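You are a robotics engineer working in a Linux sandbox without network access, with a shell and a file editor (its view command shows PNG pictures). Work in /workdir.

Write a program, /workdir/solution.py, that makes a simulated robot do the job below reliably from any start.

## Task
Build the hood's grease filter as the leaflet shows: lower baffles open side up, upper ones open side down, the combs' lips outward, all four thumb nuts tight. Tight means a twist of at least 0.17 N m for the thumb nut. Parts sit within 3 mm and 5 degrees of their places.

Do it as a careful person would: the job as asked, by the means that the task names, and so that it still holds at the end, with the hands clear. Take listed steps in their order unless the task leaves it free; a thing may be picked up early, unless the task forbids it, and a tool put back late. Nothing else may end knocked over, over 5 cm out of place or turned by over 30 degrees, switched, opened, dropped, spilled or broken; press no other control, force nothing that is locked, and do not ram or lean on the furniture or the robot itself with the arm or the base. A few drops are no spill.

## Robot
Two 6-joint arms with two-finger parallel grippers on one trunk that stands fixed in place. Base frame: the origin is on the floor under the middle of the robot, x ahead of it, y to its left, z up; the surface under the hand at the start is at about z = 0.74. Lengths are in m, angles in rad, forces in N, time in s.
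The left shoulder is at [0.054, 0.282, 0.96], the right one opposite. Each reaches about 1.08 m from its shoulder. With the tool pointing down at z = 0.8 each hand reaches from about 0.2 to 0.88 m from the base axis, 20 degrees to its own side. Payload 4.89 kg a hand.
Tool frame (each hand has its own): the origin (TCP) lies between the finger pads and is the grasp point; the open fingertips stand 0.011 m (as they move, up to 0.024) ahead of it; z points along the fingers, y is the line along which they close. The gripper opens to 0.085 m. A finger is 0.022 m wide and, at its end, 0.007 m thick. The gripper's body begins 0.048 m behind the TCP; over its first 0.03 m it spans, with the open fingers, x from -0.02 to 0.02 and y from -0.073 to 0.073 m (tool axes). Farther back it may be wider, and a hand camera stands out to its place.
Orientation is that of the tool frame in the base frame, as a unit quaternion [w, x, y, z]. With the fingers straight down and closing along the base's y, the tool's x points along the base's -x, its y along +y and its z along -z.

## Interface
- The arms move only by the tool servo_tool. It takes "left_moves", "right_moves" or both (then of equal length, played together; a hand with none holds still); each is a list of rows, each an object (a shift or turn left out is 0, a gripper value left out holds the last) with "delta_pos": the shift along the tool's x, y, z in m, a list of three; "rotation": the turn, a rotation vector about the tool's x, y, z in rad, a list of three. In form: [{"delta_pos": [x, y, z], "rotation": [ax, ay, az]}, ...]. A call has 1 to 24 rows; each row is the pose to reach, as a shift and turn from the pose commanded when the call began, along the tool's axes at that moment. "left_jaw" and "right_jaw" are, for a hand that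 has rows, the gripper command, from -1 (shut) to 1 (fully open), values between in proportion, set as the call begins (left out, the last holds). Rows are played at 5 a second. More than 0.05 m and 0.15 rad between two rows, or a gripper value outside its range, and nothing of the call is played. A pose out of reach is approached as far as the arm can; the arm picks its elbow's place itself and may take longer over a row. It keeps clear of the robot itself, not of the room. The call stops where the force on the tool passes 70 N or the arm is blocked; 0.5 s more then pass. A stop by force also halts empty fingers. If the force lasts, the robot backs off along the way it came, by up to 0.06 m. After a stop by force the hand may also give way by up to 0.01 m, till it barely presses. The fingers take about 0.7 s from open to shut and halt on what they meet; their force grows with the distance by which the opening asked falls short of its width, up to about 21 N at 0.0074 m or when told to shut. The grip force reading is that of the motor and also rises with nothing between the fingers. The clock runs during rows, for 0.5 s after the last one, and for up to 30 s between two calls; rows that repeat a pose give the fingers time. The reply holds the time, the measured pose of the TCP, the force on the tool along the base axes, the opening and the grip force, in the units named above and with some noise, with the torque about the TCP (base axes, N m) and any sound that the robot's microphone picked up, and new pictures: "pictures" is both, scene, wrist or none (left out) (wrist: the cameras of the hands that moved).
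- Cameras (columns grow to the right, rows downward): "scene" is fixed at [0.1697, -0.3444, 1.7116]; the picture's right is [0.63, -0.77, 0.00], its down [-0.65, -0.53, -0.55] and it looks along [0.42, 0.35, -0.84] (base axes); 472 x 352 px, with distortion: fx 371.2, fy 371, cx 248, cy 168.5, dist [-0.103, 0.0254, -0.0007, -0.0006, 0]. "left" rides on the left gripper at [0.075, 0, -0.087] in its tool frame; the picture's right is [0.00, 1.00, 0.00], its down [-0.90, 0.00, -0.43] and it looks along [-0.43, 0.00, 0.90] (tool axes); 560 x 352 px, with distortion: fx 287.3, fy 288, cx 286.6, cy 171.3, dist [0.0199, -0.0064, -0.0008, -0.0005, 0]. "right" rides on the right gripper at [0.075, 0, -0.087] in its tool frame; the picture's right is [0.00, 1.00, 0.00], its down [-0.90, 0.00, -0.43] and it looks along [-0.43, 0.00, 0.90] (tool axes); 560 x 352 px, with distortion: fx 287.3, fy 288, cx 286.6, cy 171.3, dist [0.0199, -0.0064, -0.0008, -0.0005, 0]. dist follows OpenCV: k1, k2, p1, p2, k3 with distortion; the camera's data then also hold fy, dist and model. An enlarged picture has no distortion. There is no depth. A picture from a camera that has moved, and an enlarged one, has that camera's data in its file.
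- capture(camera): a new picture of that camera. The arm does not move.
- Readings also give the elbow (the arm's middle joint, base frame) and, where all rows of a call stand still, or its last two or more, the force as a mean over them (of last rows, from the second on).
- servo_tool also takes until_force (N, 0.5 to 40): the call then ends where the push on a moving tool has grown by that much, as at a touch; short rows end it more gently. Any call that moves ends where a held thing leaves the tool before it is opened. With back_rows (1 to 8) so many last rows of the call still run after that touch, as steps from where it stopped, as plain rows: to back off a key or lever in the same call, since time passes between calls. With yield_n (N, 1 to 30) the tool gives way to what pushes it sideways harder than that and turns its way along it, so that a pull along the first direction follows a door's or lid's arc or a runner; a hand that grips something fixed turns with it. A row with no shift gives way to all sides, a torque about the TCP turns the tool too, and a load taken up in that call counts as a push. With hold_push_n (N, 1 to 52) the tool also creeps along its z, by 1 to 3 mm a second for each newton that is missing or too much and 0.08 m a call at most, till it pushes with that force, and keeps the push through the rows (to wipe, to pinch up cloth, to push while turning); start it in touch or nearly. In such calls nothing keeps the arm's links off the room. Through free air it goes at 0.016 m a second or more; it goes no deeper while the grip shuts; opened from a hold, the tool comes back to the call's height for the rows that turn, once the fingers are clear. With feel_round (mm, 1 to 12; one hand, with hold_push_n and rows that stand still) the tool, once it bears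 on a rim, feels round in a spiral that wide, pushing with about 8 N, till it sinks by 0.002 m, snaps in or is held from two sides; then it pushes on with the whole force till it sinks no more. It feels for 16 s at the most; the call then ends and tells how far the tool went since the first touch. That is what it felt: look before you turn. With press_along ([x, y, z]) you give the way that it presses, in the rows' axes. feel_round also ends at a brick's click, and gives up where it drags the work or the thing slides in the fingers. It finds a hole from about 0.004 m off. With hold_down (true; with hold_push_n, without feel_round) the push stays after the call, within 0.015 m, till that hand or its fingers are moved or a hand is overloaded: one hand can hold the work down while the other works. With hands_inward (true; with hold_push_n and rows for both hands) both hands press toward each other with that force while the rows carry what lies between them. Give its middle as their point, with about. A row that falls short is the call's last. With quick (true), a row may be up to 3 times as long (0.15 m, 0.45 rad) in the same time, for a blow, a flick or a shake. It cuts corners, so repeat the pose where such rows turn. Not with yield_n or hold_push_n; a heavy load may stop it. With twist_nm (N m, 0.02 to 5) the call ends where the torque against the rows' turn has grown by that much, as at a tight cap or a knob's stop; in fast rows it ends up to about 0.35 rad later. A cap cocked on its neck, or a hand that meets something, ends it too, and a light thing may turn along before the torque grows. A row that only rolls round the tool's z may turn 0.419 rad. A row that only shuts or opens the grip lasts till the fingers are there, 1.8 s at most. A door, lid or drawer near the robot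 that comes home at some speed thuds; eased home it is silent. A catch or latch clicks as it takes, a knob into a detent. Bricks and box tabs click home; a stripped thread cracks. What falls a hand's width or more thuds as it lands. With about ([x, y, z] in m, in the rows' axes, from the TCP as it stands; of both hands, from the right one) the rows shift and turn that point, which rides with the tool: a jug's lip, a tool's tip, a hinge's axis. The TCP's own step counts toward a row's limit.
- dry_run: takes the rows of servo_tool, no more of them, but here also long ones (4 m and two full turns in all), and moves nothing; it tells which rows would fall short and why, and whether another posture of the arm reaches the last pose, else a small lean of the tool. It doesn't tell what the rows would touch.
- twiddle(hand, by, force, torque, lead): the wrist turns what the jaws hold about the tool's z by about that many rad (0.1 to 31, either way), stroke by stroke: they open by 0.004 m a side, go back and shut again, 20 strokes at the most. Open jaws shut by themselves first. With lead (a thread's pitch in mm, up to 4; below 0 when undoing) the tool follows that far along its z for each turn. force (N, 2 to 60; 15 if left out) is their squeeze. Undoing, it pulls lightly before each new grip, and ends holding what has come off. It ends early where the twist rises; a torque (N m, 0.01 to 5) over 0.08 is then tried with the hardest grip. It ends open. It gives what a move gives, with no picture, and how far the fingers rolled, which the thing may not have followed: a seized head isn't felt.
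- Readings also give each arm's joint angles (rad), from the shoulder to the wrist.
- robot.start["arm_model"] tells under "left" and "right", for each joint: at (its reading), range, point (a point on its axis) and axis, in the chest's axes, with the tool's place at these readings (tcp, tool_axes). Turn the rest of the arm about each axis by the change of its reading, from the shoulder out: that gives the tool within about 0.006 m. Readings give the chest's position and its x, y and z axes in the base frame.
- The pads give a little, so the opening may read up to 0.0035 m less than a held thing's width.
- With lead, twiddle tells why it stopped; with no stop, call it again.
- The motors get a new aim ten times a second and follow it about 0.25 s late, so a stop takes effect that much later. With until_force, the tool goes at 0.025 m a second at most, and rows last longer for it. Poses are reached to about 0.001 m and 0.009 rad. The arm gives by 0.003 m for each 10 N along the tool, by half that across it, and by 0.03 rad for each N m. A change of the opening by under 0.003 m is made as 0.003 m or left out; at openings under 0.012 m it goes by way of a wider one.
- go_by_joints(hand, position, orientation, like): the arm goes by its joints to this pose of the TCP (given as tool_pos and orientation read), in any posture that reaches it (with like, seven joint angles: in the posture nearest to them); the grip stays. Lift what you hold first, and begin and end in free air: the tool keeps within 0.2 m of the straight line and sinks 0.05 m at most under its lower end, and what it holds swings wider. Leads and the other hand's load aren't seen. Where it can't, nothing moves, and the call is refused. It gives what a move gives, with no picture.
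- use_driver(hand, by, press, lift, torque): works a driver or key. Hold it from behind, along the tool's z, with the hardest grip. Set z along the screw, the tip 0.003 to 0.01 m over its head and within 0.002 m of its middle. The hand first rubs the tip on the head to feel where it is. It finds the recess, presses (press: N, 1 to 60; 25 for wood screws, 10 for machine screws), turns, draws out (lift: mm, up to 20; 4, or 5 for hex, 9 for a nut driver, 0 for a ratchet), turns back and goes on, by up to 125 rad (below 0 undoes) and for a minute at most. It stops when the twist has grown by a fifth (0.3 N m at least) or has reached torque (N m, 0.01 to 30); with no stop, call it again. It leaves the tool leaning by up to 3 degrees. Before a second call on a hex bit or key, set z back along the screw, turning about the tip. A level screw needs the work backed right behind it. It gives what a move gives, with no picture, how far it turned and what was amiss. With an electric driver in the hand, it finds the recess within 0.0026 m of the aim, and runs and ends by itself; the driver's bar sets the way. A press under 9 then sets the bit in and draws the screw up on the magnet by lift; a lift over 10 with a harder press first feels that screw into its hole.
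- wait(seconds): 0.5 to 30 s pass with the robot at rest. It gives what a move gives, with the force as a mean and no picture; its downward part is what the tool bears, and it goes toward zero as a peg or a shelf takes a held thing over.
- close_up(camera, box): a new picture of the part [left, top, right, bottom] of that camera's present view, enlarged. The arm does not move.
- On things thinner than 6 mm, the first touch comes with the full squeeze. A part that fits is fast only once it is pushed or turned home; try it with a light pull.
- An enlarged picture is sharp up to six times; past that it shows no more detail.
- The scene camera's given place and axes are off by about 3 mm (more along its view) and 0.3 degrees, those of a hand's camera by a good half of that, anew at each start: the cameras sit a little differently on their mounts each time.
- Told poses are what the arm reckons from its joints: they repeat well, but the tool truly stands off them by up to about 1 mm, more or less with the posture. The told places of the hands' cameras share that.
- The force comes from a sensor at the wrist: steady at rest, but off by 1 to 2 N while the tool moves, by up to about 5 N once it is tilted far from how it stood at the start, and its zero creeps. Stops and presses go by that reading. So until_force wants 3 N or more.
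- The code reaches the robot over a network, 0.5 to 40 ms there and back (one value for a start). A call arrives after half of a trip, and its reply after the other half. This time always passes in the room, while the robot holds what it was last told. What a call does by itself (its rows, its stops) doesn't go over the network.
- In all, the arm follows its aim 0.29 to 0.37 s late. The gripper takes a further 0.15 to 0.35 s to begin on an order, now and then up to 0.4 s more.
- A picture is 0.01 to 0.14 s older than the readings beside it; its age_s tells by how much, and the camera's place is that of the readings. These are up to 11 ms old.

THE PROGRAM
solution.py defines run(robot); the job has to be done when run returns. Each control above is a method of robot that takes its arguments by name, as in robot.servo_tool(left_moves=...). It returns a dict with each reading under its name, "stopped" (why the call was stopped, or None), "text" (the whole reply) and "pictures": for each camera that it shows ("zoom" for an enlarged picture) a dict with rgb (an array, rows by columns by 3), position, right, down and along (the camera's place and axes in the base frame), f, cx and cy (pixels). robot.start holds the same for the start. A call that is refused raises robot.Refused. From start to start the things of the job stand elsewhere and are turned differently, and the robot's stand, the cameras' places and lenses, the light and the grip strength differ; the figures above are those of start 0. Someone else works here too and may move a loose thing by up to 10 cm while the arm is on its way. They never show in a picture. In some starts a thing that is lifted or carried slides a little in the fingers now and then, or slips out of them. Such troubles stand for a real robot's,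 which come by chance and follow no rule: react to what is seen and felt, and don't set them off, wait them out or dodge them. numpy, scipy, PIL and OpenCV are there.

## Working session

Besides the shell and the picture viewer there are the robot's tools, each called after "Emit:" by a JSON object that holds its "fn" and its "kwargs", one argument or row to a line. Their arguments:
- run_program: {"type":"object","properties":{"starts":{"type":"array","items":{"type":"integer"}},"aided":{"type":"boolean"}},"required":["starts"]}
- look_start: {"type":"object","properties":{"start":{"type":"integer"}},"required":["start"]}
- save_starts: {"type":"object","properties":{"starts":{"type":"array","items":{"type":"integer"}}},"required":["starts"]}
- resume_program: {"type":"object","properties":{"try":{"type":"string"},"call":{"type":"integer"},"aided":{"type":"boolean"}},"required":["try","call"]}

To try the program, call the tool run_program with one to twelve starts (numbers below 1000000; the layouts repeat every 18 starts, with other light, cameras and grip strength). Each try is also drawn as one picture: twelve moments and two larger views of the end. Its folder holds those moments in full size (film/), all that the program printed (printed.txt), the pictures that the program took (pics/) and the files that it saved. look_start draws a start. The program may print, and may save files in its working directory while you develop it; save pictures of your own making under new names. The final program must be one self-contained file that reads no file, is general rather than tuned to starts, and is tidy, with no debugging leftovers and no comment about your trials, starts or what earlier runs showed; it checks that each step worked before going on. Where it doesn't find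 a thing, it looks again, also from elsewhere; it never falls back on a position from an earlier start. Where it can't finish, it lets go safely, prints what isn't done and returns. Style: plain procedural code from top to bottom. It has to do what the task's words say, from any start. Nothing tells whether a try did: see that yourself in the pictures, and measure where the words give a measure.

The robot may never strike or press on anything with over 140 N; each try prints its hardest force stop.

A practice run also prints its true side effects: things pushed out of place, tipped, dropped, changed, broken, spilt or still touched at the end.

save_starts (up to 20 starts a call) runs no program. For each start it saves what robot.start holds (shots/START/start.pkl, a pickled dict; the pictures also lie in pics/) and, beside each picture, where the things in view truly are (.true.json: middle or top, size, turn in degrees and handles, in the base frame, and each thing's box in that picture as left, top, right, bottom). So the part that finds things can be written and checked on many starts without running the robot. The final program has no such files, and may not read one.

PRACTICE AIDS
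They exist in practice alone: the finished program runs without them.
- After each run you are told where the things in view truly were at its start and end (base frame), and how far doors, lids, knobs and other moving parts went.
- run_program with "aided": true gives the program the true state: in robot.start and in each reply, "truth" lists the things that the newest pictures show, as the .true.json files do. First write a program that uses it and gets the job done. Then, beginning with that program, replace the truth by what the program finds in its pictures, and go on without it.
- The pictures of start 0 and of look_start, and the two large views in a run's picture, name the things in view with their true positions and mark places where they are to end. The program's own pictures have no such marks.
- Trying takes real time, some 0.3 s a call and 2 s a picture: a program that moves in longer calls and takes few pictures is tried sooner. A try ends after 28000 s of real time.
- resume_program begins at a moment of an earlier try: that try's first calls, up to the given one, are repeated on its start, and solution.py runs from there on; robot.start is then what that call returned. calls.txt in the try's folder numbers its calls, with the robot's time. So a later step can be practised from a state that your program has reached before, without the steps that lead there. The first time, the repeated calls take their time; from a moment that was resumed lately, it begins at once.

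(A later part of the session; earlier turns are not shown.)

View /workdir/pics/m.png

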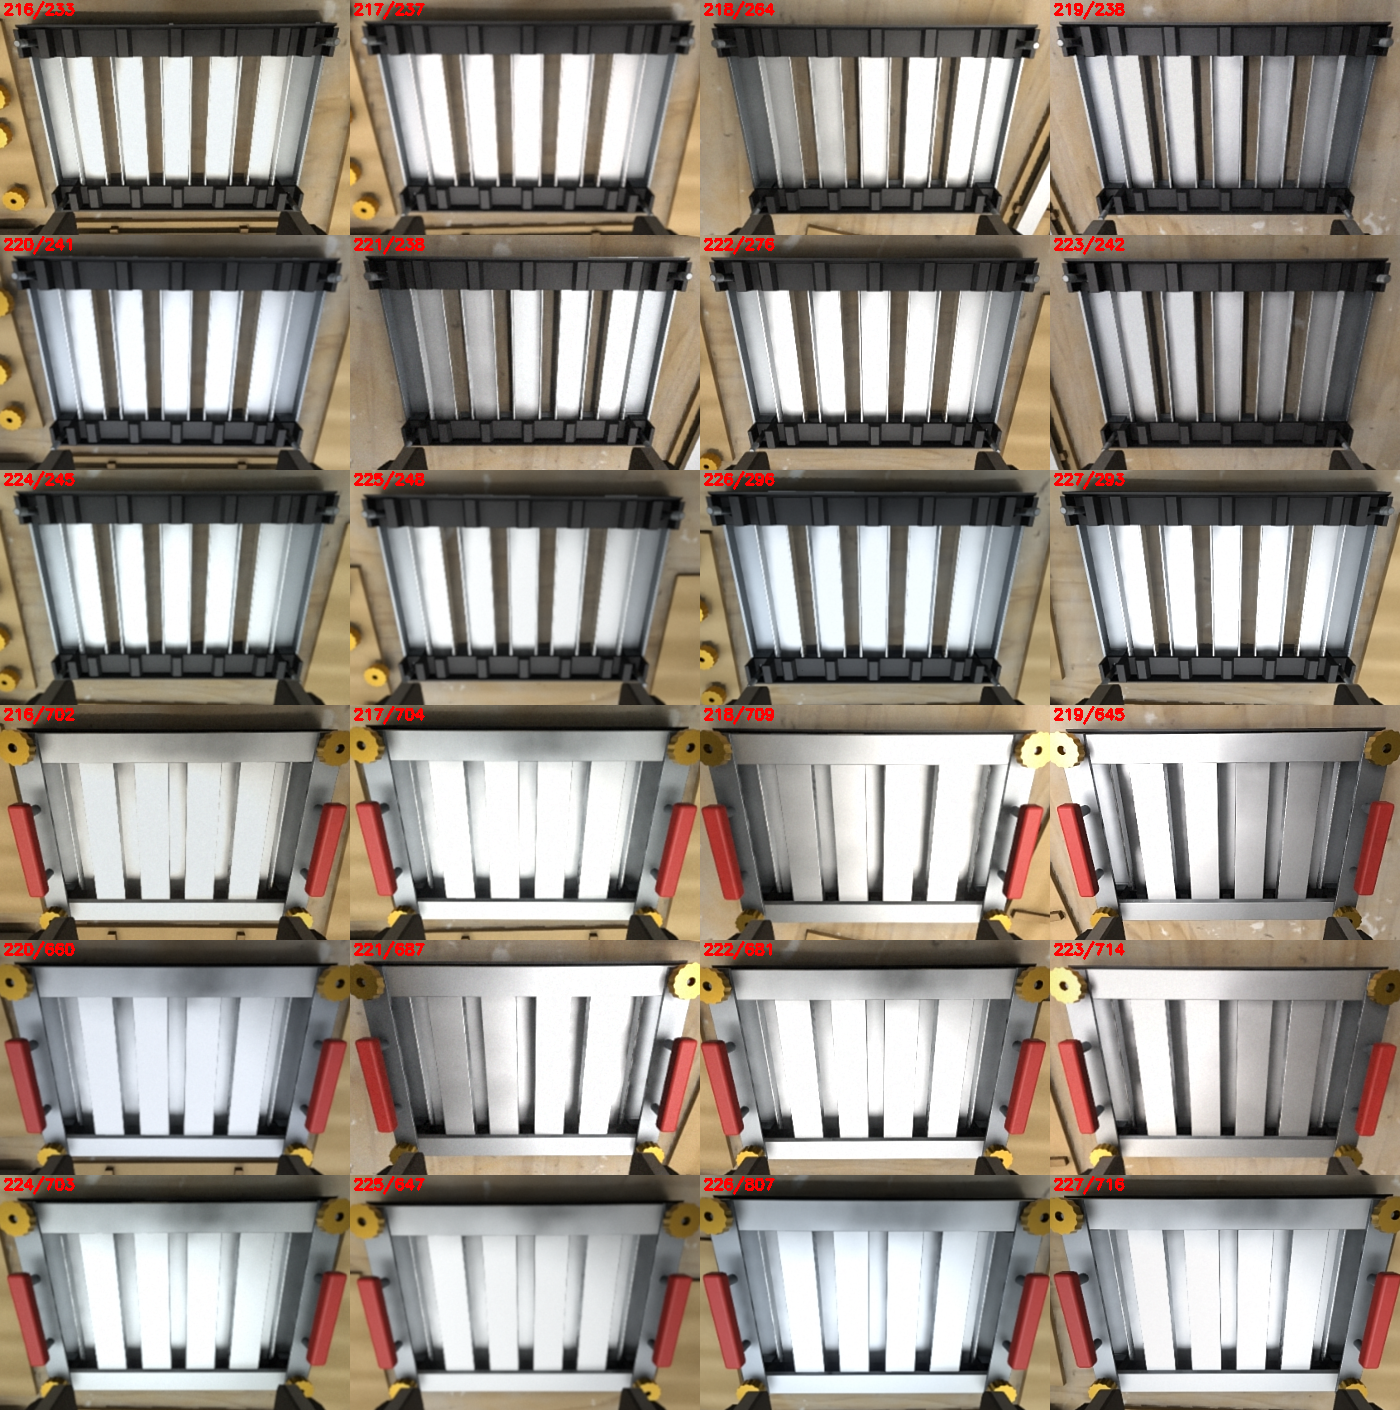

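View /workdir/runs/055_start226/film.png

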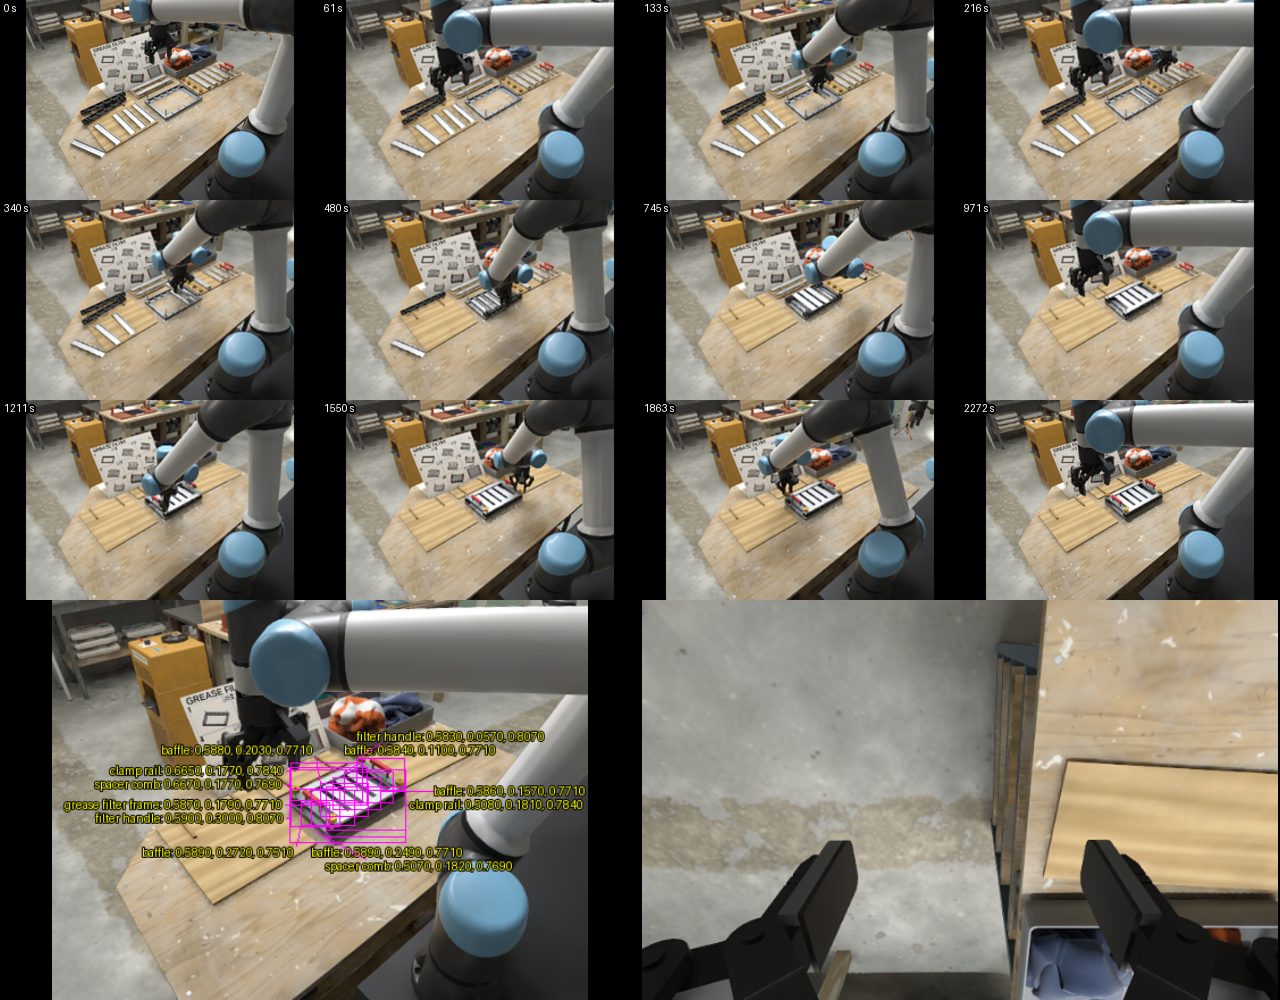

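```bash
cd /workdir; md5sum solution.py final_v6.py; wc -l solution.py; grep -n "open(\|truth\|imwrite\|\.save(\|pickle" solution.py | head; ls runs | tail -15
```

```text
964eee5199a810ced529b46d9aca047f  solution.py
964eee5199a810ced529b46d9aca047f  final_v6.py
1476 solution.py
052_start206
053_start206
054_start206
055_start216
055_start217
055_start218
055_start219
055_start220
055_start221
055_start222
055_start223
055_start224
055_start225
055_start226
055_start227
```

Emit:
{"fn": "run_program", "kwargs": {
  "starts": [228,229,230,231,232,233]
}}

```text
start 228: the program ran to its end; ended at 1916 s after 647 calls; force stops 0; side effects: none; picture: runs/056_start228/film.png
truly, at the start (base frame, m): grease filter frame middle [0.607, 0.132, 0.771], turned -90.0 degrees; baffle middle [0.51, 0.644, 0.748], turned 115.0 degrees; baffle middle [0.615, 0.506, 0.756], turned -90.0 degrees; baffle middle [0.615, 0.446, 0.756], turned -90.0 degrees; baffle middle [0.615, 0.386, 0.756], turned -90.0 degrees; baffle middle [0.631, 0.321, 0.756], turned 75.0 degrees; baffle middle [0.614, -0.122, 0.756], turned 91.0 degrees; baffle middle [0.615, -0.184, 0.756], turned 91.0 degrees; baffle middle [0.617, -0.246, 0.756], turned 91.0 degrees; baffle middle [0.618, -0.308, 0.756], turned 91.0 degrees; spacer comb middle [0.748, 0.446, 0.766], turned 90.0 degrees; clamp rail middle [0.757, 0.131, 0.76], turned -90.0 degrees; filter handle middle [0.619, -0.367, 0.767], turned 1.0 degrees; spacer comb middle [0.81, 0.446, 0.766], turned -90.0 degrees; clamp rail middle [0.813, 0.131, 0.76], turned -90.0 degrees; filter handle middle [0.62, -0.421, 0.767], turned 1.0 degrees
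truly, at the end (base frame, m): grease filter frame middle [0.606, 0.129, 0.771], turned -90.0 degrees; baffle middle [0.606, 0.222, 0.751], turned 90.0 degrees; baffle middle [0.606, 0.174, 0.751], turned -90.0 degrees; baffle middle [0.605, 0.128, 0.751], turned -90.0 degrees; baffle middle [0.605, 0.082, 0.751], turned -90.0 degrees; baffle middle [0.605, 0.036, 0.751], turned 90.0 degrees; baffle middle [0.605, 0.199, 0.771], turned 90.0 degrees; baffle middle [0.607, 0.153, 0.771], turned 90.0 degrees; baffle middle [0.606, 0.107, 0.771], turned 90.0 degrees; baffle middle [0.606, 0.061, 0.771], turned 89.0 degrees; spacer comb middle [0.526, 0.13, 0.769], turned 90.0 degrees; clamp rail middle [0.528, 0.13, 0.784], turned -90.0 degrees; filter handle middle [0.606, 0.252, 0.806], turned 0.0 degrees; spacer comb middle [0.686, 0.129, 0.769], turned -90.0 degrees; clamp rail middle [0.683, 0.128, 0.783], turned 90.0 degrees; filter handle middle [0.606, 0.008, 0.806], turned 0.0 degrees
Trouble: the fingers met something above the upper baffle
The filter is built and its four nuts are tight.

start 229: the program ran to its end; ended at 1823 s after 578 calls; force stops 0; side effects: none; picture: runs/056_start229/film.png
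truly, at the start (base frame, m): grease filter frame middle [0.63, 0.135, 0.771], turned -87.0 degrees; baffle middle [0.67, 0.66, 0.748], turned -61.0 degrees; baffle middle [0.56, 0.501, 0.756], turned -84.0 degrees; baffle middle [0.665, 0.446, 0.756], turned -90.0 degrees; baffle middle [0.665, 0.386, 0.756], turned -90.0 degrees; baffle middle [0.665, 0.326, 0.756], turned -90.0 degrees; baffle middle [0.659, -0.115, 0.756], turned 91.0 degrees; baffle middle [0.66, -0.177, 0.756], turned 91.0 degrees; baffle middle [0.661, -0.239, 0.756], turned 91.0 degrees; baffle middle [0.662, -0.301, 0.756], turned 91.0 degrees; spacer comb middle [0.807, 0.435, 0.766], turned 93.0 degrees; clamp rail middle [0.807, 0.131, 0.76], turned -90.0 degrees; filter handle middle [0.663, -0.36, 0.767], turned 1.0 degrees; spacer comb middle [0.86, 0.446, 0.766], turned -90.0 degrees; clamp rail middle [0.863, 0.131, 0.76], turned -90.0 degrees; filter handle middle [0.627, -0.411, 0.767], turned 173.0 degrees
truly, at the end (base frame, m): grease filter frame middle [0.63, 0.137, 0.771], turned -87.0 degrees; baffle middle [0.624, 0.229, 0.751], turned -86.0 degrees; baffle middle [0.626, 0.182, 0.751], turned -87.0 degrees; baffle middle [0.629, 0.136, 0.751], turned -87.0 degrees; baffle middle [0.632, 0.09, 0.751], turned -87.0 degrees; baffle middle [0.634, 0.044, 0.751], turned -87.0 degrees; baffle middle [0.625, 0.207, 0.771], turned 93.0 degrees; baffle middle [0.628, 0.161, 0.771], turned 93.0 degrees; baffle middle [0.631, 0.115, 0.771], turned 93.0 degrees; baffle middle [0.633, 0.068, 0.771], turned 93.0 degrees; spacer comb middle [0.55, 0.133, 0.769], turned 93.0 degrees; clamp rail middle [0.551, 0.132, 0.784], turned 93.0 degrees; filter handle middle [0.622, 0.259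, 0.807], turned 3.0 degrees; spacer comb middle [0.71, 0.142, 0.769], turned -87.0 degrees; clamp rail middle [0.708, 0.142, 0.784], turned 93.0 degrees; filter handle middle [0.636, 0.015, 0.807], turned -177.0 degrees
The filter is built and its four nuts are tight.

start 230: the program ran to its end; ended at 1973 s after 670 calls; force stops 0; side effects: none; picture: runs/056_start230/film.png
truly, at the start (base frame, m): grease filter frame middle [0.71, 0.18, 0.771], turned -90.0 degrees; baffle middle [0.715, 0.701, 0.752], turned -130.0 degrees; baffle middle [0.715, 0.556, 0.756], turned -90.0 degrees; baffle middle [0.715, 0.496, 0.756], turned -90.0 degrees; baffle middle [0.715, 0.436, 0.756], turned -90.0 degrees; baffle middle [0.715, 0.376, 0.756], turned -90.0 degrees; baffle middle [0.715, -0.067, 0.756], turned 90.0 degrees; baffle middle [0.715, -0.129, 0.756], turned 90.0 degrees; baffle middle [0.715, -0.191, 0.756], turned 90.0 degrees; baffle middle [0.715, -0.253, 0.756], turned 90.0 degrees; spacer comb middle [0.848, 0.496, 0.766], turned 90.0 degrees; clamp rail middle [0.857, 0.181, 0.76], turned -90.0 degrees; filter handle middle [0.715, -0.312, 0.767], turned 0.0 degrees; spacer comb middle [0.91, 0.496, 0.766], turned -90.0 degrees; clamp rail middle [0.913, 0.181, 0.76], turned -90.0 degrees; filter handle middle [0.725, -0.409, 0.759], turned -180.0 degrees
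truly, at the end (base frame, m): grease filter frame middle [0.708, 0.174, 0.771], turned -90.0 degrees; baffle middle [0.708, 0.267, 0.751], turned -90.0 degrees; baffle middle [0.708, 0.22, 0.751], turned -90.0 degrees; baffle middle [0.708, 0.174, 0.751], turned -90.0 degrees; baffle middle [0.708, 0.128, 0.751], turned -90.0 degrees; baffle middle [0.707, 0.197, 0.771], turned 90.0 degrees; baffle middle [0.708, 0.152, 0.771], turned 90.0 degrees; baffle middle [0.708, 0.105, 0.771], turned 90.0 degrees; baffle middle [0.707, 0.243, 0.771], turned 90.0 degrees; spacer comb middle [0.629, 0.173, 0.769], turned 90.0 degrees; clamp rail middle [0.63, 0.174, 0.784], turned 90.0 degrees; filter handle middle [0.709, 0.053, 0.806], turned 0.0 degrees; spacer comb middle [0.787, 0.175, 0.769], turned -90.0 degrees; clamp rail middle [0.786, 0.175, 0.783], turned 90.0 degrees; filter handle middle [0.707, 0.297, 0.806], turned 0.0 degrees; thumb nut middle [0.786, 0.297, 0.799], turned 13.0 degrees
The filter is built and its four nuts are tight.

start 231: the program ran to its end; ended at 2010 s after 634 calls; force stops 0; side effects: none; picture: runs/056_start231/film.png
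truly, at the start (base frame, m): grease filter frame middle [0.557, 0.142, 0.771], turned 164.0 degrees; baffle middle [0.572, 0.636, 0.753], turned 28.0 degrees; baffle middle [0.546, 0.521, 0.756], turned -89.0 degrees; baffle middle [0.615, 0.446, 0.756], turned -90.0 degrees; baffle middle [0.615, 0.386, 0.756], turned -90.0 degrees; baffle middle [0.615, 0.326, 0.756], turned -90.0 degrees; baffle middle [0.614, -0.122, 0.756], turned 87.0 degrees; baffle middle [0.611, -0.184, 0.756], turned 87.0 degrees; baffle middle [0.608, -0.245, 0.756], turned 87.0 degrees; baffle middle [0.605, -0.307, 0.756], turned 87.0 degrees; spacer comb middle [0.748, 0.446, 0.766], turned 90.0 degrees; clamp rail middle [0.757, 0.131, 0.76], turned -90.0 degrees; filter handle middle [0.603, -0.366, 0.767], turned -3.0 degrees; spacer comb middle [0.81, 0.446, 0.766], turned -90.0 degrees; clamp rail middle [0.813, 0.131, 0.76], turned -90.0 degrees; filter handle middle [0.6, -0.42, 0.767], turned -3.0 degrees
truly, at the end (base frame, m): grease filter frame middle [0.556, 0.144, 0.771], turned 164.0 degrees; baffle middle [0.511, 0.157, 0.751], turned 164.0 degrees; baffle middle [0.556, 0.144, 0.751], turned -16.0 degrees; baffle middle [0.601, 0.132, 0.751], turned -16.0 degrees; baffle middle [0.645, 0.119, 0.751], turned -16.0 degrees; baffle middle [0.467, 0.17, 0.751], turned -16.0 degrees; baffle middle [0.488, 0.164, 0.771], turned 164.0 degrees; baffle middle [0.532, 0.151, 0.771], turned 164.0 degrees; baffle middle [0.576, 0.138, 0.771], turned 164.0 degrees; baffle middle [0.622, 0.126, 0.771], turned 164.0 degrees; spacer comb middle [0.577, 0.221, 0.769], turned -16.0 degrees; clamp rail middle [0.534, 0.07, 0.784], turned 164.0 degrees; filter handle middle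 [0.438, 0.179, 0.806], turned 74.0 degrees; spacer comb middle [0.533, 0.069, 0.769], turned 164.0 degrees; clamp rail middle [0.577, 0.219, 0.783], turned 164.0 degrees; filter handle middle [0.672, 0.111, 0.806], turned 74.0 degrees
The filter is built and its four nuts are tight.

start 232: the program ran to its end; ended at 1966 s after 612 calls; force stops 0; side effects: none; picture: runs/056_start232/film.png
truly, at the start (base frame, m): grease filter frame middle [0.601, 0.135, 0.771], turned -86.0 degrees; baffle middle [0.515, 0.599, 0.753], turned 106.0 degrees; baffle middle [0.615, 0.506, 0.756], turned -90.0 degrees; baffle middle [0.615, 0.446, 0.756], turned -90.0 degrees; baffle middle [0.615, 0.386, 0.756], turned -90.0 degrees; baffle middle [0.615, 0.326, 0.756], turned -90.0 degrees; baffle middle [0.606, -0.117, 0.756], turned 92.0 degrees; baffle middle [0.607, -0.178, 0.756], turned 92.0 degrees; baffle middle [0.609, -0.24, 0.756], turned 92.0 degrees; baffle middle [0.611, -0.302, 0.756], turned 92.0 degrees; spacer comb middle [0.744, 0.508, 0.766], turned -87.0 degrees; clamp rail middle [0.757, 0.131, 0.76], turned -90.0 degrees; filter handle middle [0.612, -0.361, 0.767], turned 2.0 degrees; spacer comb middle [0.81, 0.446, 0.766], turned -90.0 degrees; clamp rail middle [0.813, 0.131, 0.76], turned -90.0 degrees; filter handle middle [0.631, -0.456, 0.759], turned -177.0 degrees
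truly, at the end (base frame, m): grease filter frame middle [0.6, 0.135, 0.771], turned -86.0 degrees; baffle middle [0.593, 0.227, 0.751], turned -86.0 degrees; baffle middle [0.596, 0.18, 0.751], turned -86.0 degrees; baffle middle [0.599, 0.135, 0.751], turned -86.0 degrees; baffle middle [0.602, 0.089, 0.751], turned -86.0 degrees; baffle middle [0.606, 0.043, 0.751], turned -86.0 degrees; baffle middle [0.595, 0.205, 0.771], turned 94.0 degrees; baffle middle [0.598, 0.159, 0.771], turned 94.0 degrees; baffle middle [0.601, 0.113, 0.771], turned 94.0 degrees; baffle middle [0.604, 0.066, 0.771], turned 94.0 degrees; spacer comb middle [0.679, 0.142, 0.769], turned -86.0 degrees; clamp rail middle [0.522, 0.13, 0.784], turned 94.0 degrees; filter handle middle [0.592, 0.258, 0.807], turned 4.0 degrees; spacer comb middle [0.52, 0.13, 0.769], turned 94.0 degrees; clamp rail middle [0.678, 0.141, 0.784], turned 94.0 degrees; filter handle middle [0.608, 0.014, 0.807], turned -176.0 degrees
The filter is built and its four nuts are tight.

start 233: the program ran to its end; ended at 2237 s after 768 calls; force stops 0; side effects: none; picture: runs/056_start233/film.png
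truly, at the start (base frame, m): grease filter frame middle [0.548, 0.262, 0.771], turned 5.0 degrees; baffle middle [0.615, 0.735, 0.752], turned -117.0 degrees; baffle middle [0.515, 0.614, 0.756], turned -96.0 degrees; baffle middle [0.615, 0.546, 0.756], turned -90.0 degrees; baffle middle [0.614, 0.475, 0.756], turned 92.0 degrees; baffle middle [0.615, 0.426, 0.756], turned -90.0 degrees; baffle middle [0.594, -0.02, 0.756], turned 94.0 degrees; baffle middle [0.598, -0.082, 0.756], turned 94.0 degrees; baffle middle [0.603, -0.143, 0.756], turned 94.0 degrees; baffle middle [0.607, -0.205, 0.756], turned 94.0 degrees; spacer comb middle [0.748, 0.546, 0.766], turned 90.0 degrees; clamp rail middle [0.757, 0.231, 0.76], turned -90.0 degrees; filter handle middle [0.611, -0.264, 0.767], turned 4.0 degrees; spacer comb middle [0.81, 0.546, 0.766], turned -90.0 degrees; clamp rail middle [0.813, 0.231, 0.76], turned -90.0 degrees; filter handle middle [0.615, -0.318, 0.767], turned 4.0 degrees
truly, at the end (base frame, m): grease filter frame middle [0.547, 0.262, 0.771], turned 4.0 degrees; baffle middle [0.594, 0.266, 0.751], turned -176.0 degrees; baffle middle [0.64, 0.27, 0.751], turned -176.0 degrees; baffle middle [0.616, 0.268, 0.771], turned 4.0 degrees; spacer comb middle [0.553, 0.182, 0.769], turned -176.0 degrees; clamp rail middle [0.541, 0.34, 0.784], turned 4.0 degrees; spacer comb middle [0.541, 0.342, 0.769], turned 4.0 degrees; clamp rail middle [0.554, 0.184, 0.784], turned 4.0 degrees; filter handle middle [0.669, 0.271, 0.807], turned 95.0 degrees; thumb nut middle [0.675, 0.194, 0.8], turned 149.0 degrees; thumb nut middle [0.663, 0.349, 0.8], turned -160.0 degrees; baffle board middle [0.675, 0.546, 0.748], turned -90.0 degrees
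Trouble: the upper baffle slipped out of the right hand
Trouble: the rail slipped out of the left hand
Trouble: the handle slipped out of the right hand
Trouble: the nut slipped out of the left hand
The filter is built and its four nuts are tight.
```

```bash
cd /workdir; cat ver.py; python3 ver.py 056; ls -la pics/ver_*; ls runs/056_start233 | head -20
```

```text
# ver.py RUNPREFIX : overviews with lower layer complete, combs in, and finished; nut heights from the last views
from lib import *
from multiprocessing import Pool
def view(fn):
    d=json.load(open(fn)); d['rgb']=cv2.imread(fn[:-5]+'.png')[...,::-1].copy()
    axes=Rotation.from_matrix(np.c_[d['right'],d['down'],d['along']]).as_matrix()
    v=view_of(d,np.eye(4),shift(0,0,5),0.085); return v
def one(run):
    fs=sorted(glob.glob(run+'/pics/*.json'),key=lambda f:int(os.path.basename(f).split('_')[0]))
    ov=[f for f in fs if 'scene' not in f and abs(json.load(open(f))['position'][2]-1.04)<0.0045 and abs(json.load(open(f))['along'][2]+0.9)<0.01]
    low=comb=None
    for f in ov[4:12]:
        v=view(f); c=colour_map(v,'metal'); k=colour_map(v,'black')
        g=spot([v],'frame',v['camera'][:2,3]+0.3*np.tan(0.24)*v['camera'][:2,2]/norm(v['camera'][:2,2]),0.05,1)
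        if not g: continue
        F=level(raised(g[0][1],TABLE-g[0][1][2,3])); F=locate([v],SHAPES['frame'],F,SLID)[0]
        if low is None and min(colour_share([v],'lower baffle',F@p) for p in PLACES['lower baffle'])>0.7: low=f
    i=ov.index(low) if low else 4
    ims=[]
    for f in (ov[i],ov[i+2],ov[-1]):
        im=cv2.imread(f[:-5]+'.png')[...,::-1][:235,110:460].copy(); im=cv2.resize(im,None,fx=0.8,fy=0.8,interpolation=cv2.INTER_AREA) if 0 else im
        cv2.putText(im,run.split('start')[1]+'/'+os.path.basename(f).split('_')[0],(3,14),0,0.5,(255,0,0),2); ims.append(im)
    return ims
if __name__=='__main__':
    runs=sorted(glob.glob('/workdir/runs/'+sys.argv[1]+'_*'))
    R=Pool(4).map(one,runs)
    for k,n in enumerate('abc'): sheet([r[k] for r in R],4,f'/workdir/pics/ver_{n}.png')
-rw-r--r-- 1 agent agent 905776 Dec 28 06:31 pics/ver_a.png
-rw-r--r-- 1 agent agent 873913 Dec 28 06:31 pics/ver_b.png
-rw-r--r-- 1 agent agent 800782 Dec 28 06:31 pics/ver_c.png
calls.txt
film
film.png
pics
printed.txt
solution.py
```

View /workdir/runs/056_start233/film.png

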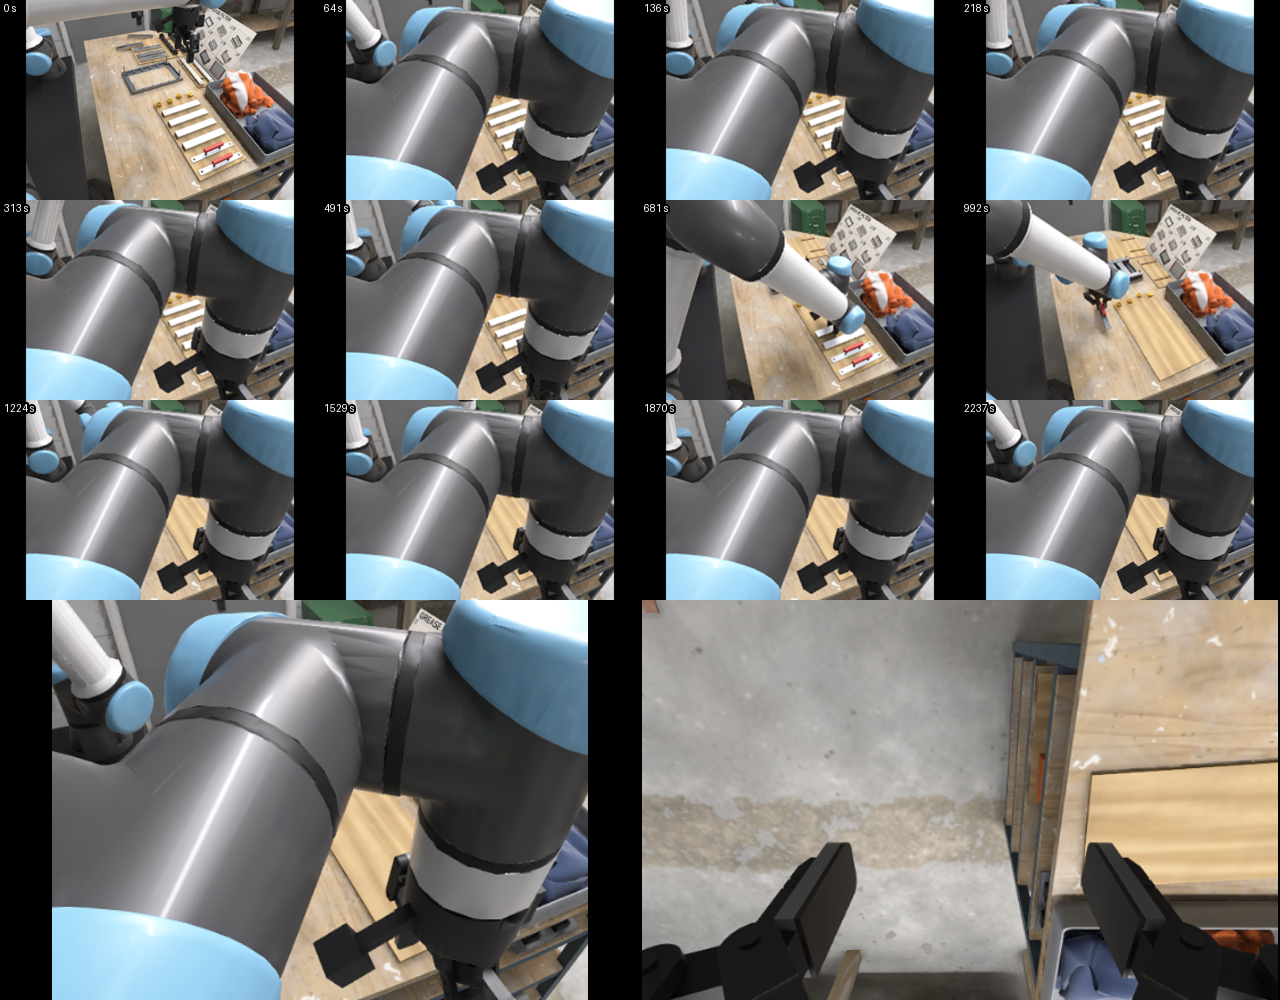

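View /workdir/runs/056_start230/film.png

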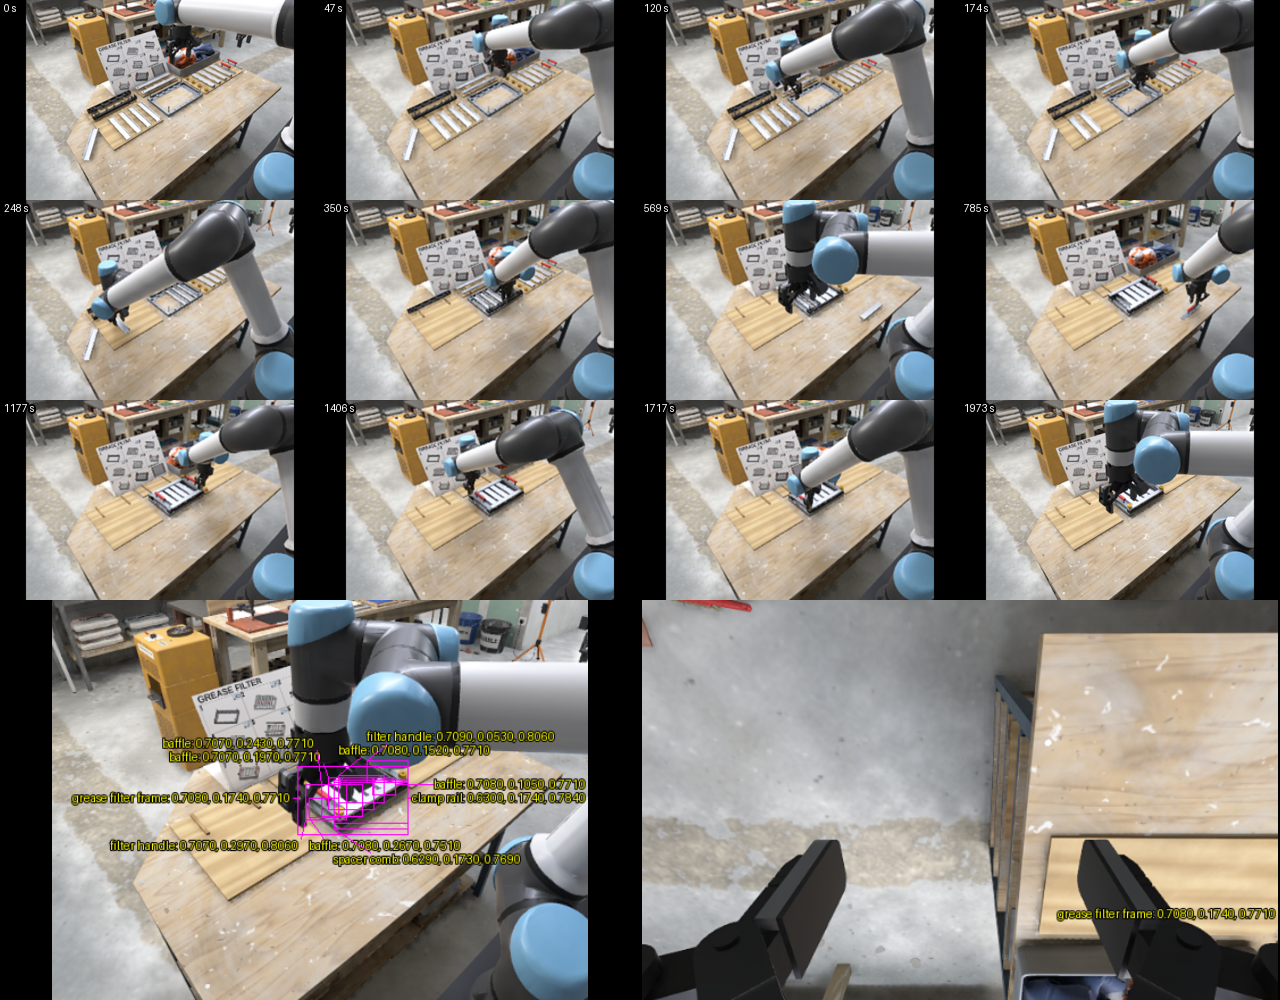

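View /workdir/pics/ver_b.png

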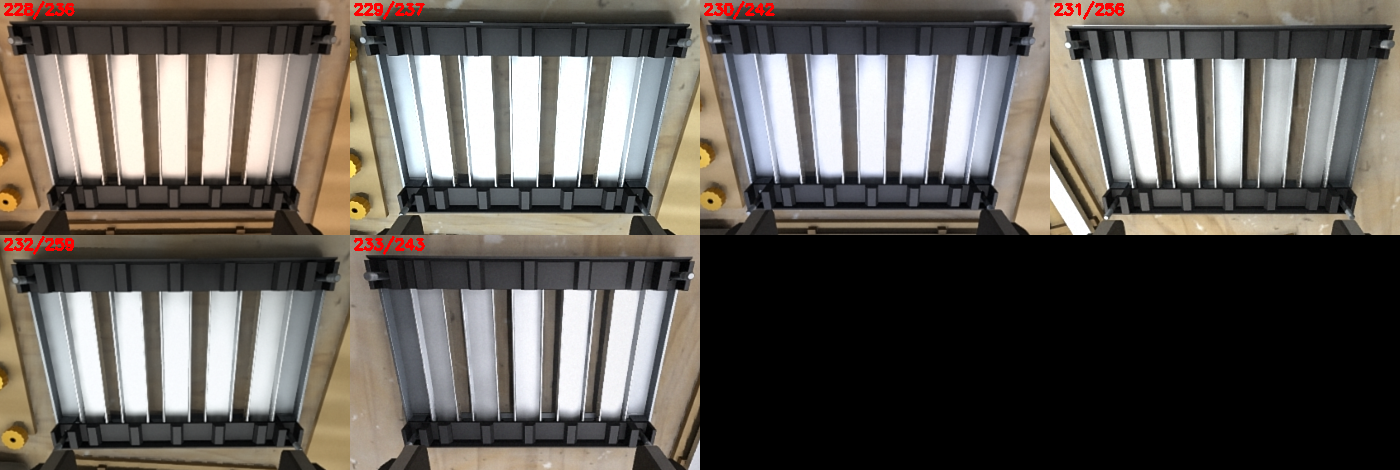

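View /workdir/pics/ver_c.png

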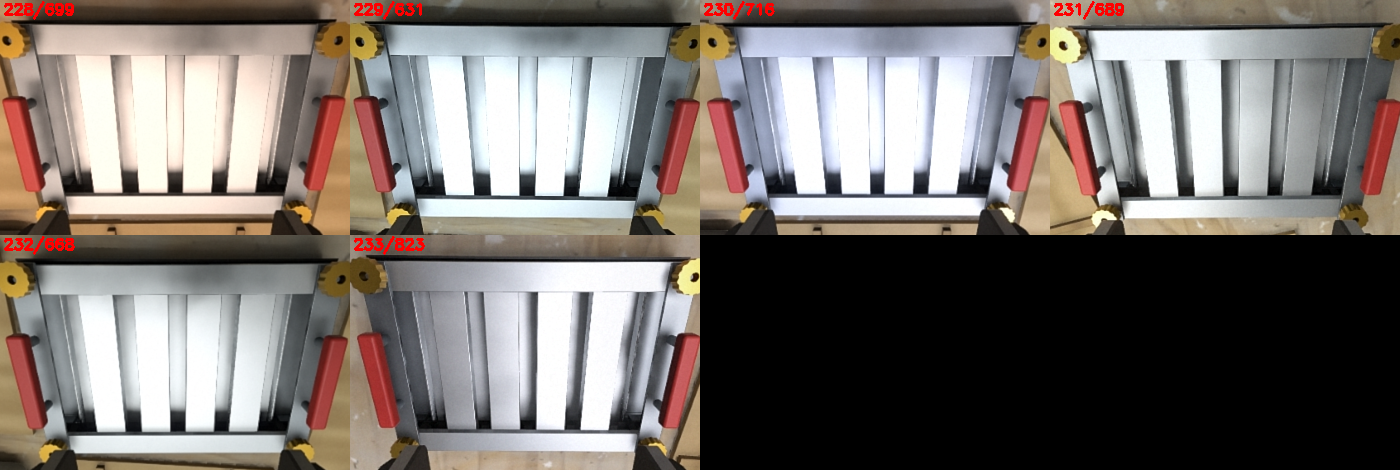

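```bash
cd /workdir; for r in runs/055_start22[2-7] runs/056_*; do echo "== $r"; cat $r/printed.txt; done; ls runs/056_start233/pics/*.png | sort -t/ -k4 -n | tail -8; ls runs/056_start230/pics/*.png | sort -t/ -k4 -n | tail -8
```

```text
== runs/055_start222
Trouble: the fingers shut to 0.0000 m, which is no lower baffle
The filter is built and its four nuts are tight.
== runs/055_start223
Trouble: the nut slipped out of the right hand
The filter is built and its four nuts are tight.
== runs/055_start224
Trouble: the upper baffle slipped out of the right hand
The filter is built and its four nuts are tight.
== runs/055_start225
The filter is built and its four nuts are tight.
== runs/055_start226
Trouble: the handle slipped out of the right hand
The filter is built and its four nuts are tight.
== runs/055_start227
Trouble: the lower baffle slipped out of the left hand
Trouble: the lower baffle slipped out of the left hand
The filter is built and its four nuts are tight.
== runs/056_start228
Trouble: the fingers met something above the upper baffle
The filter is built and its four nuts are tight.
== runs/056_start229
The filter is built and its four nuts are tight.
== runs/056_start230
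The filter is built and its four nuts are tight.
== runs/056_start231
The filter is built and its four nuts are tight.
== runs/056_start232
The filter is built and its four nuts are tight.
== runs/056_start233
Trouble: the upper baffle slipped out of the right hand
Trouble: the rail slipped out of the left hand
Trouble: the handle slipped out of the right hand
Trouble: the nut slipped out of the left hand
The filter is built and its four nuts are tight.
runs/056_start233/pics/800_left.png
runs/056_start233/pics/808_left.png
runs/056_start233/pics/810_left.png
runs/056_start233/pics/812_left.png
runs/056_start233/pics/814_left.png
runs/056_start233/pics/823_left.png
runs/056_start233/pics/825_left.png
runs/056_start233/pics/827_left.png
runs/056_start230/pics/704_left.png
runs/056_start230/pics/706_left.png
runs/056_start230/pics/708_left.png
runs/056_start230/pics/716_left.png
runs/056_start230/pics/718_left.png
runs/056_start230/pics/720_left.png
runs/056_start230/pics/722_left.png
runs/056_start230/pics/724_left.png
```

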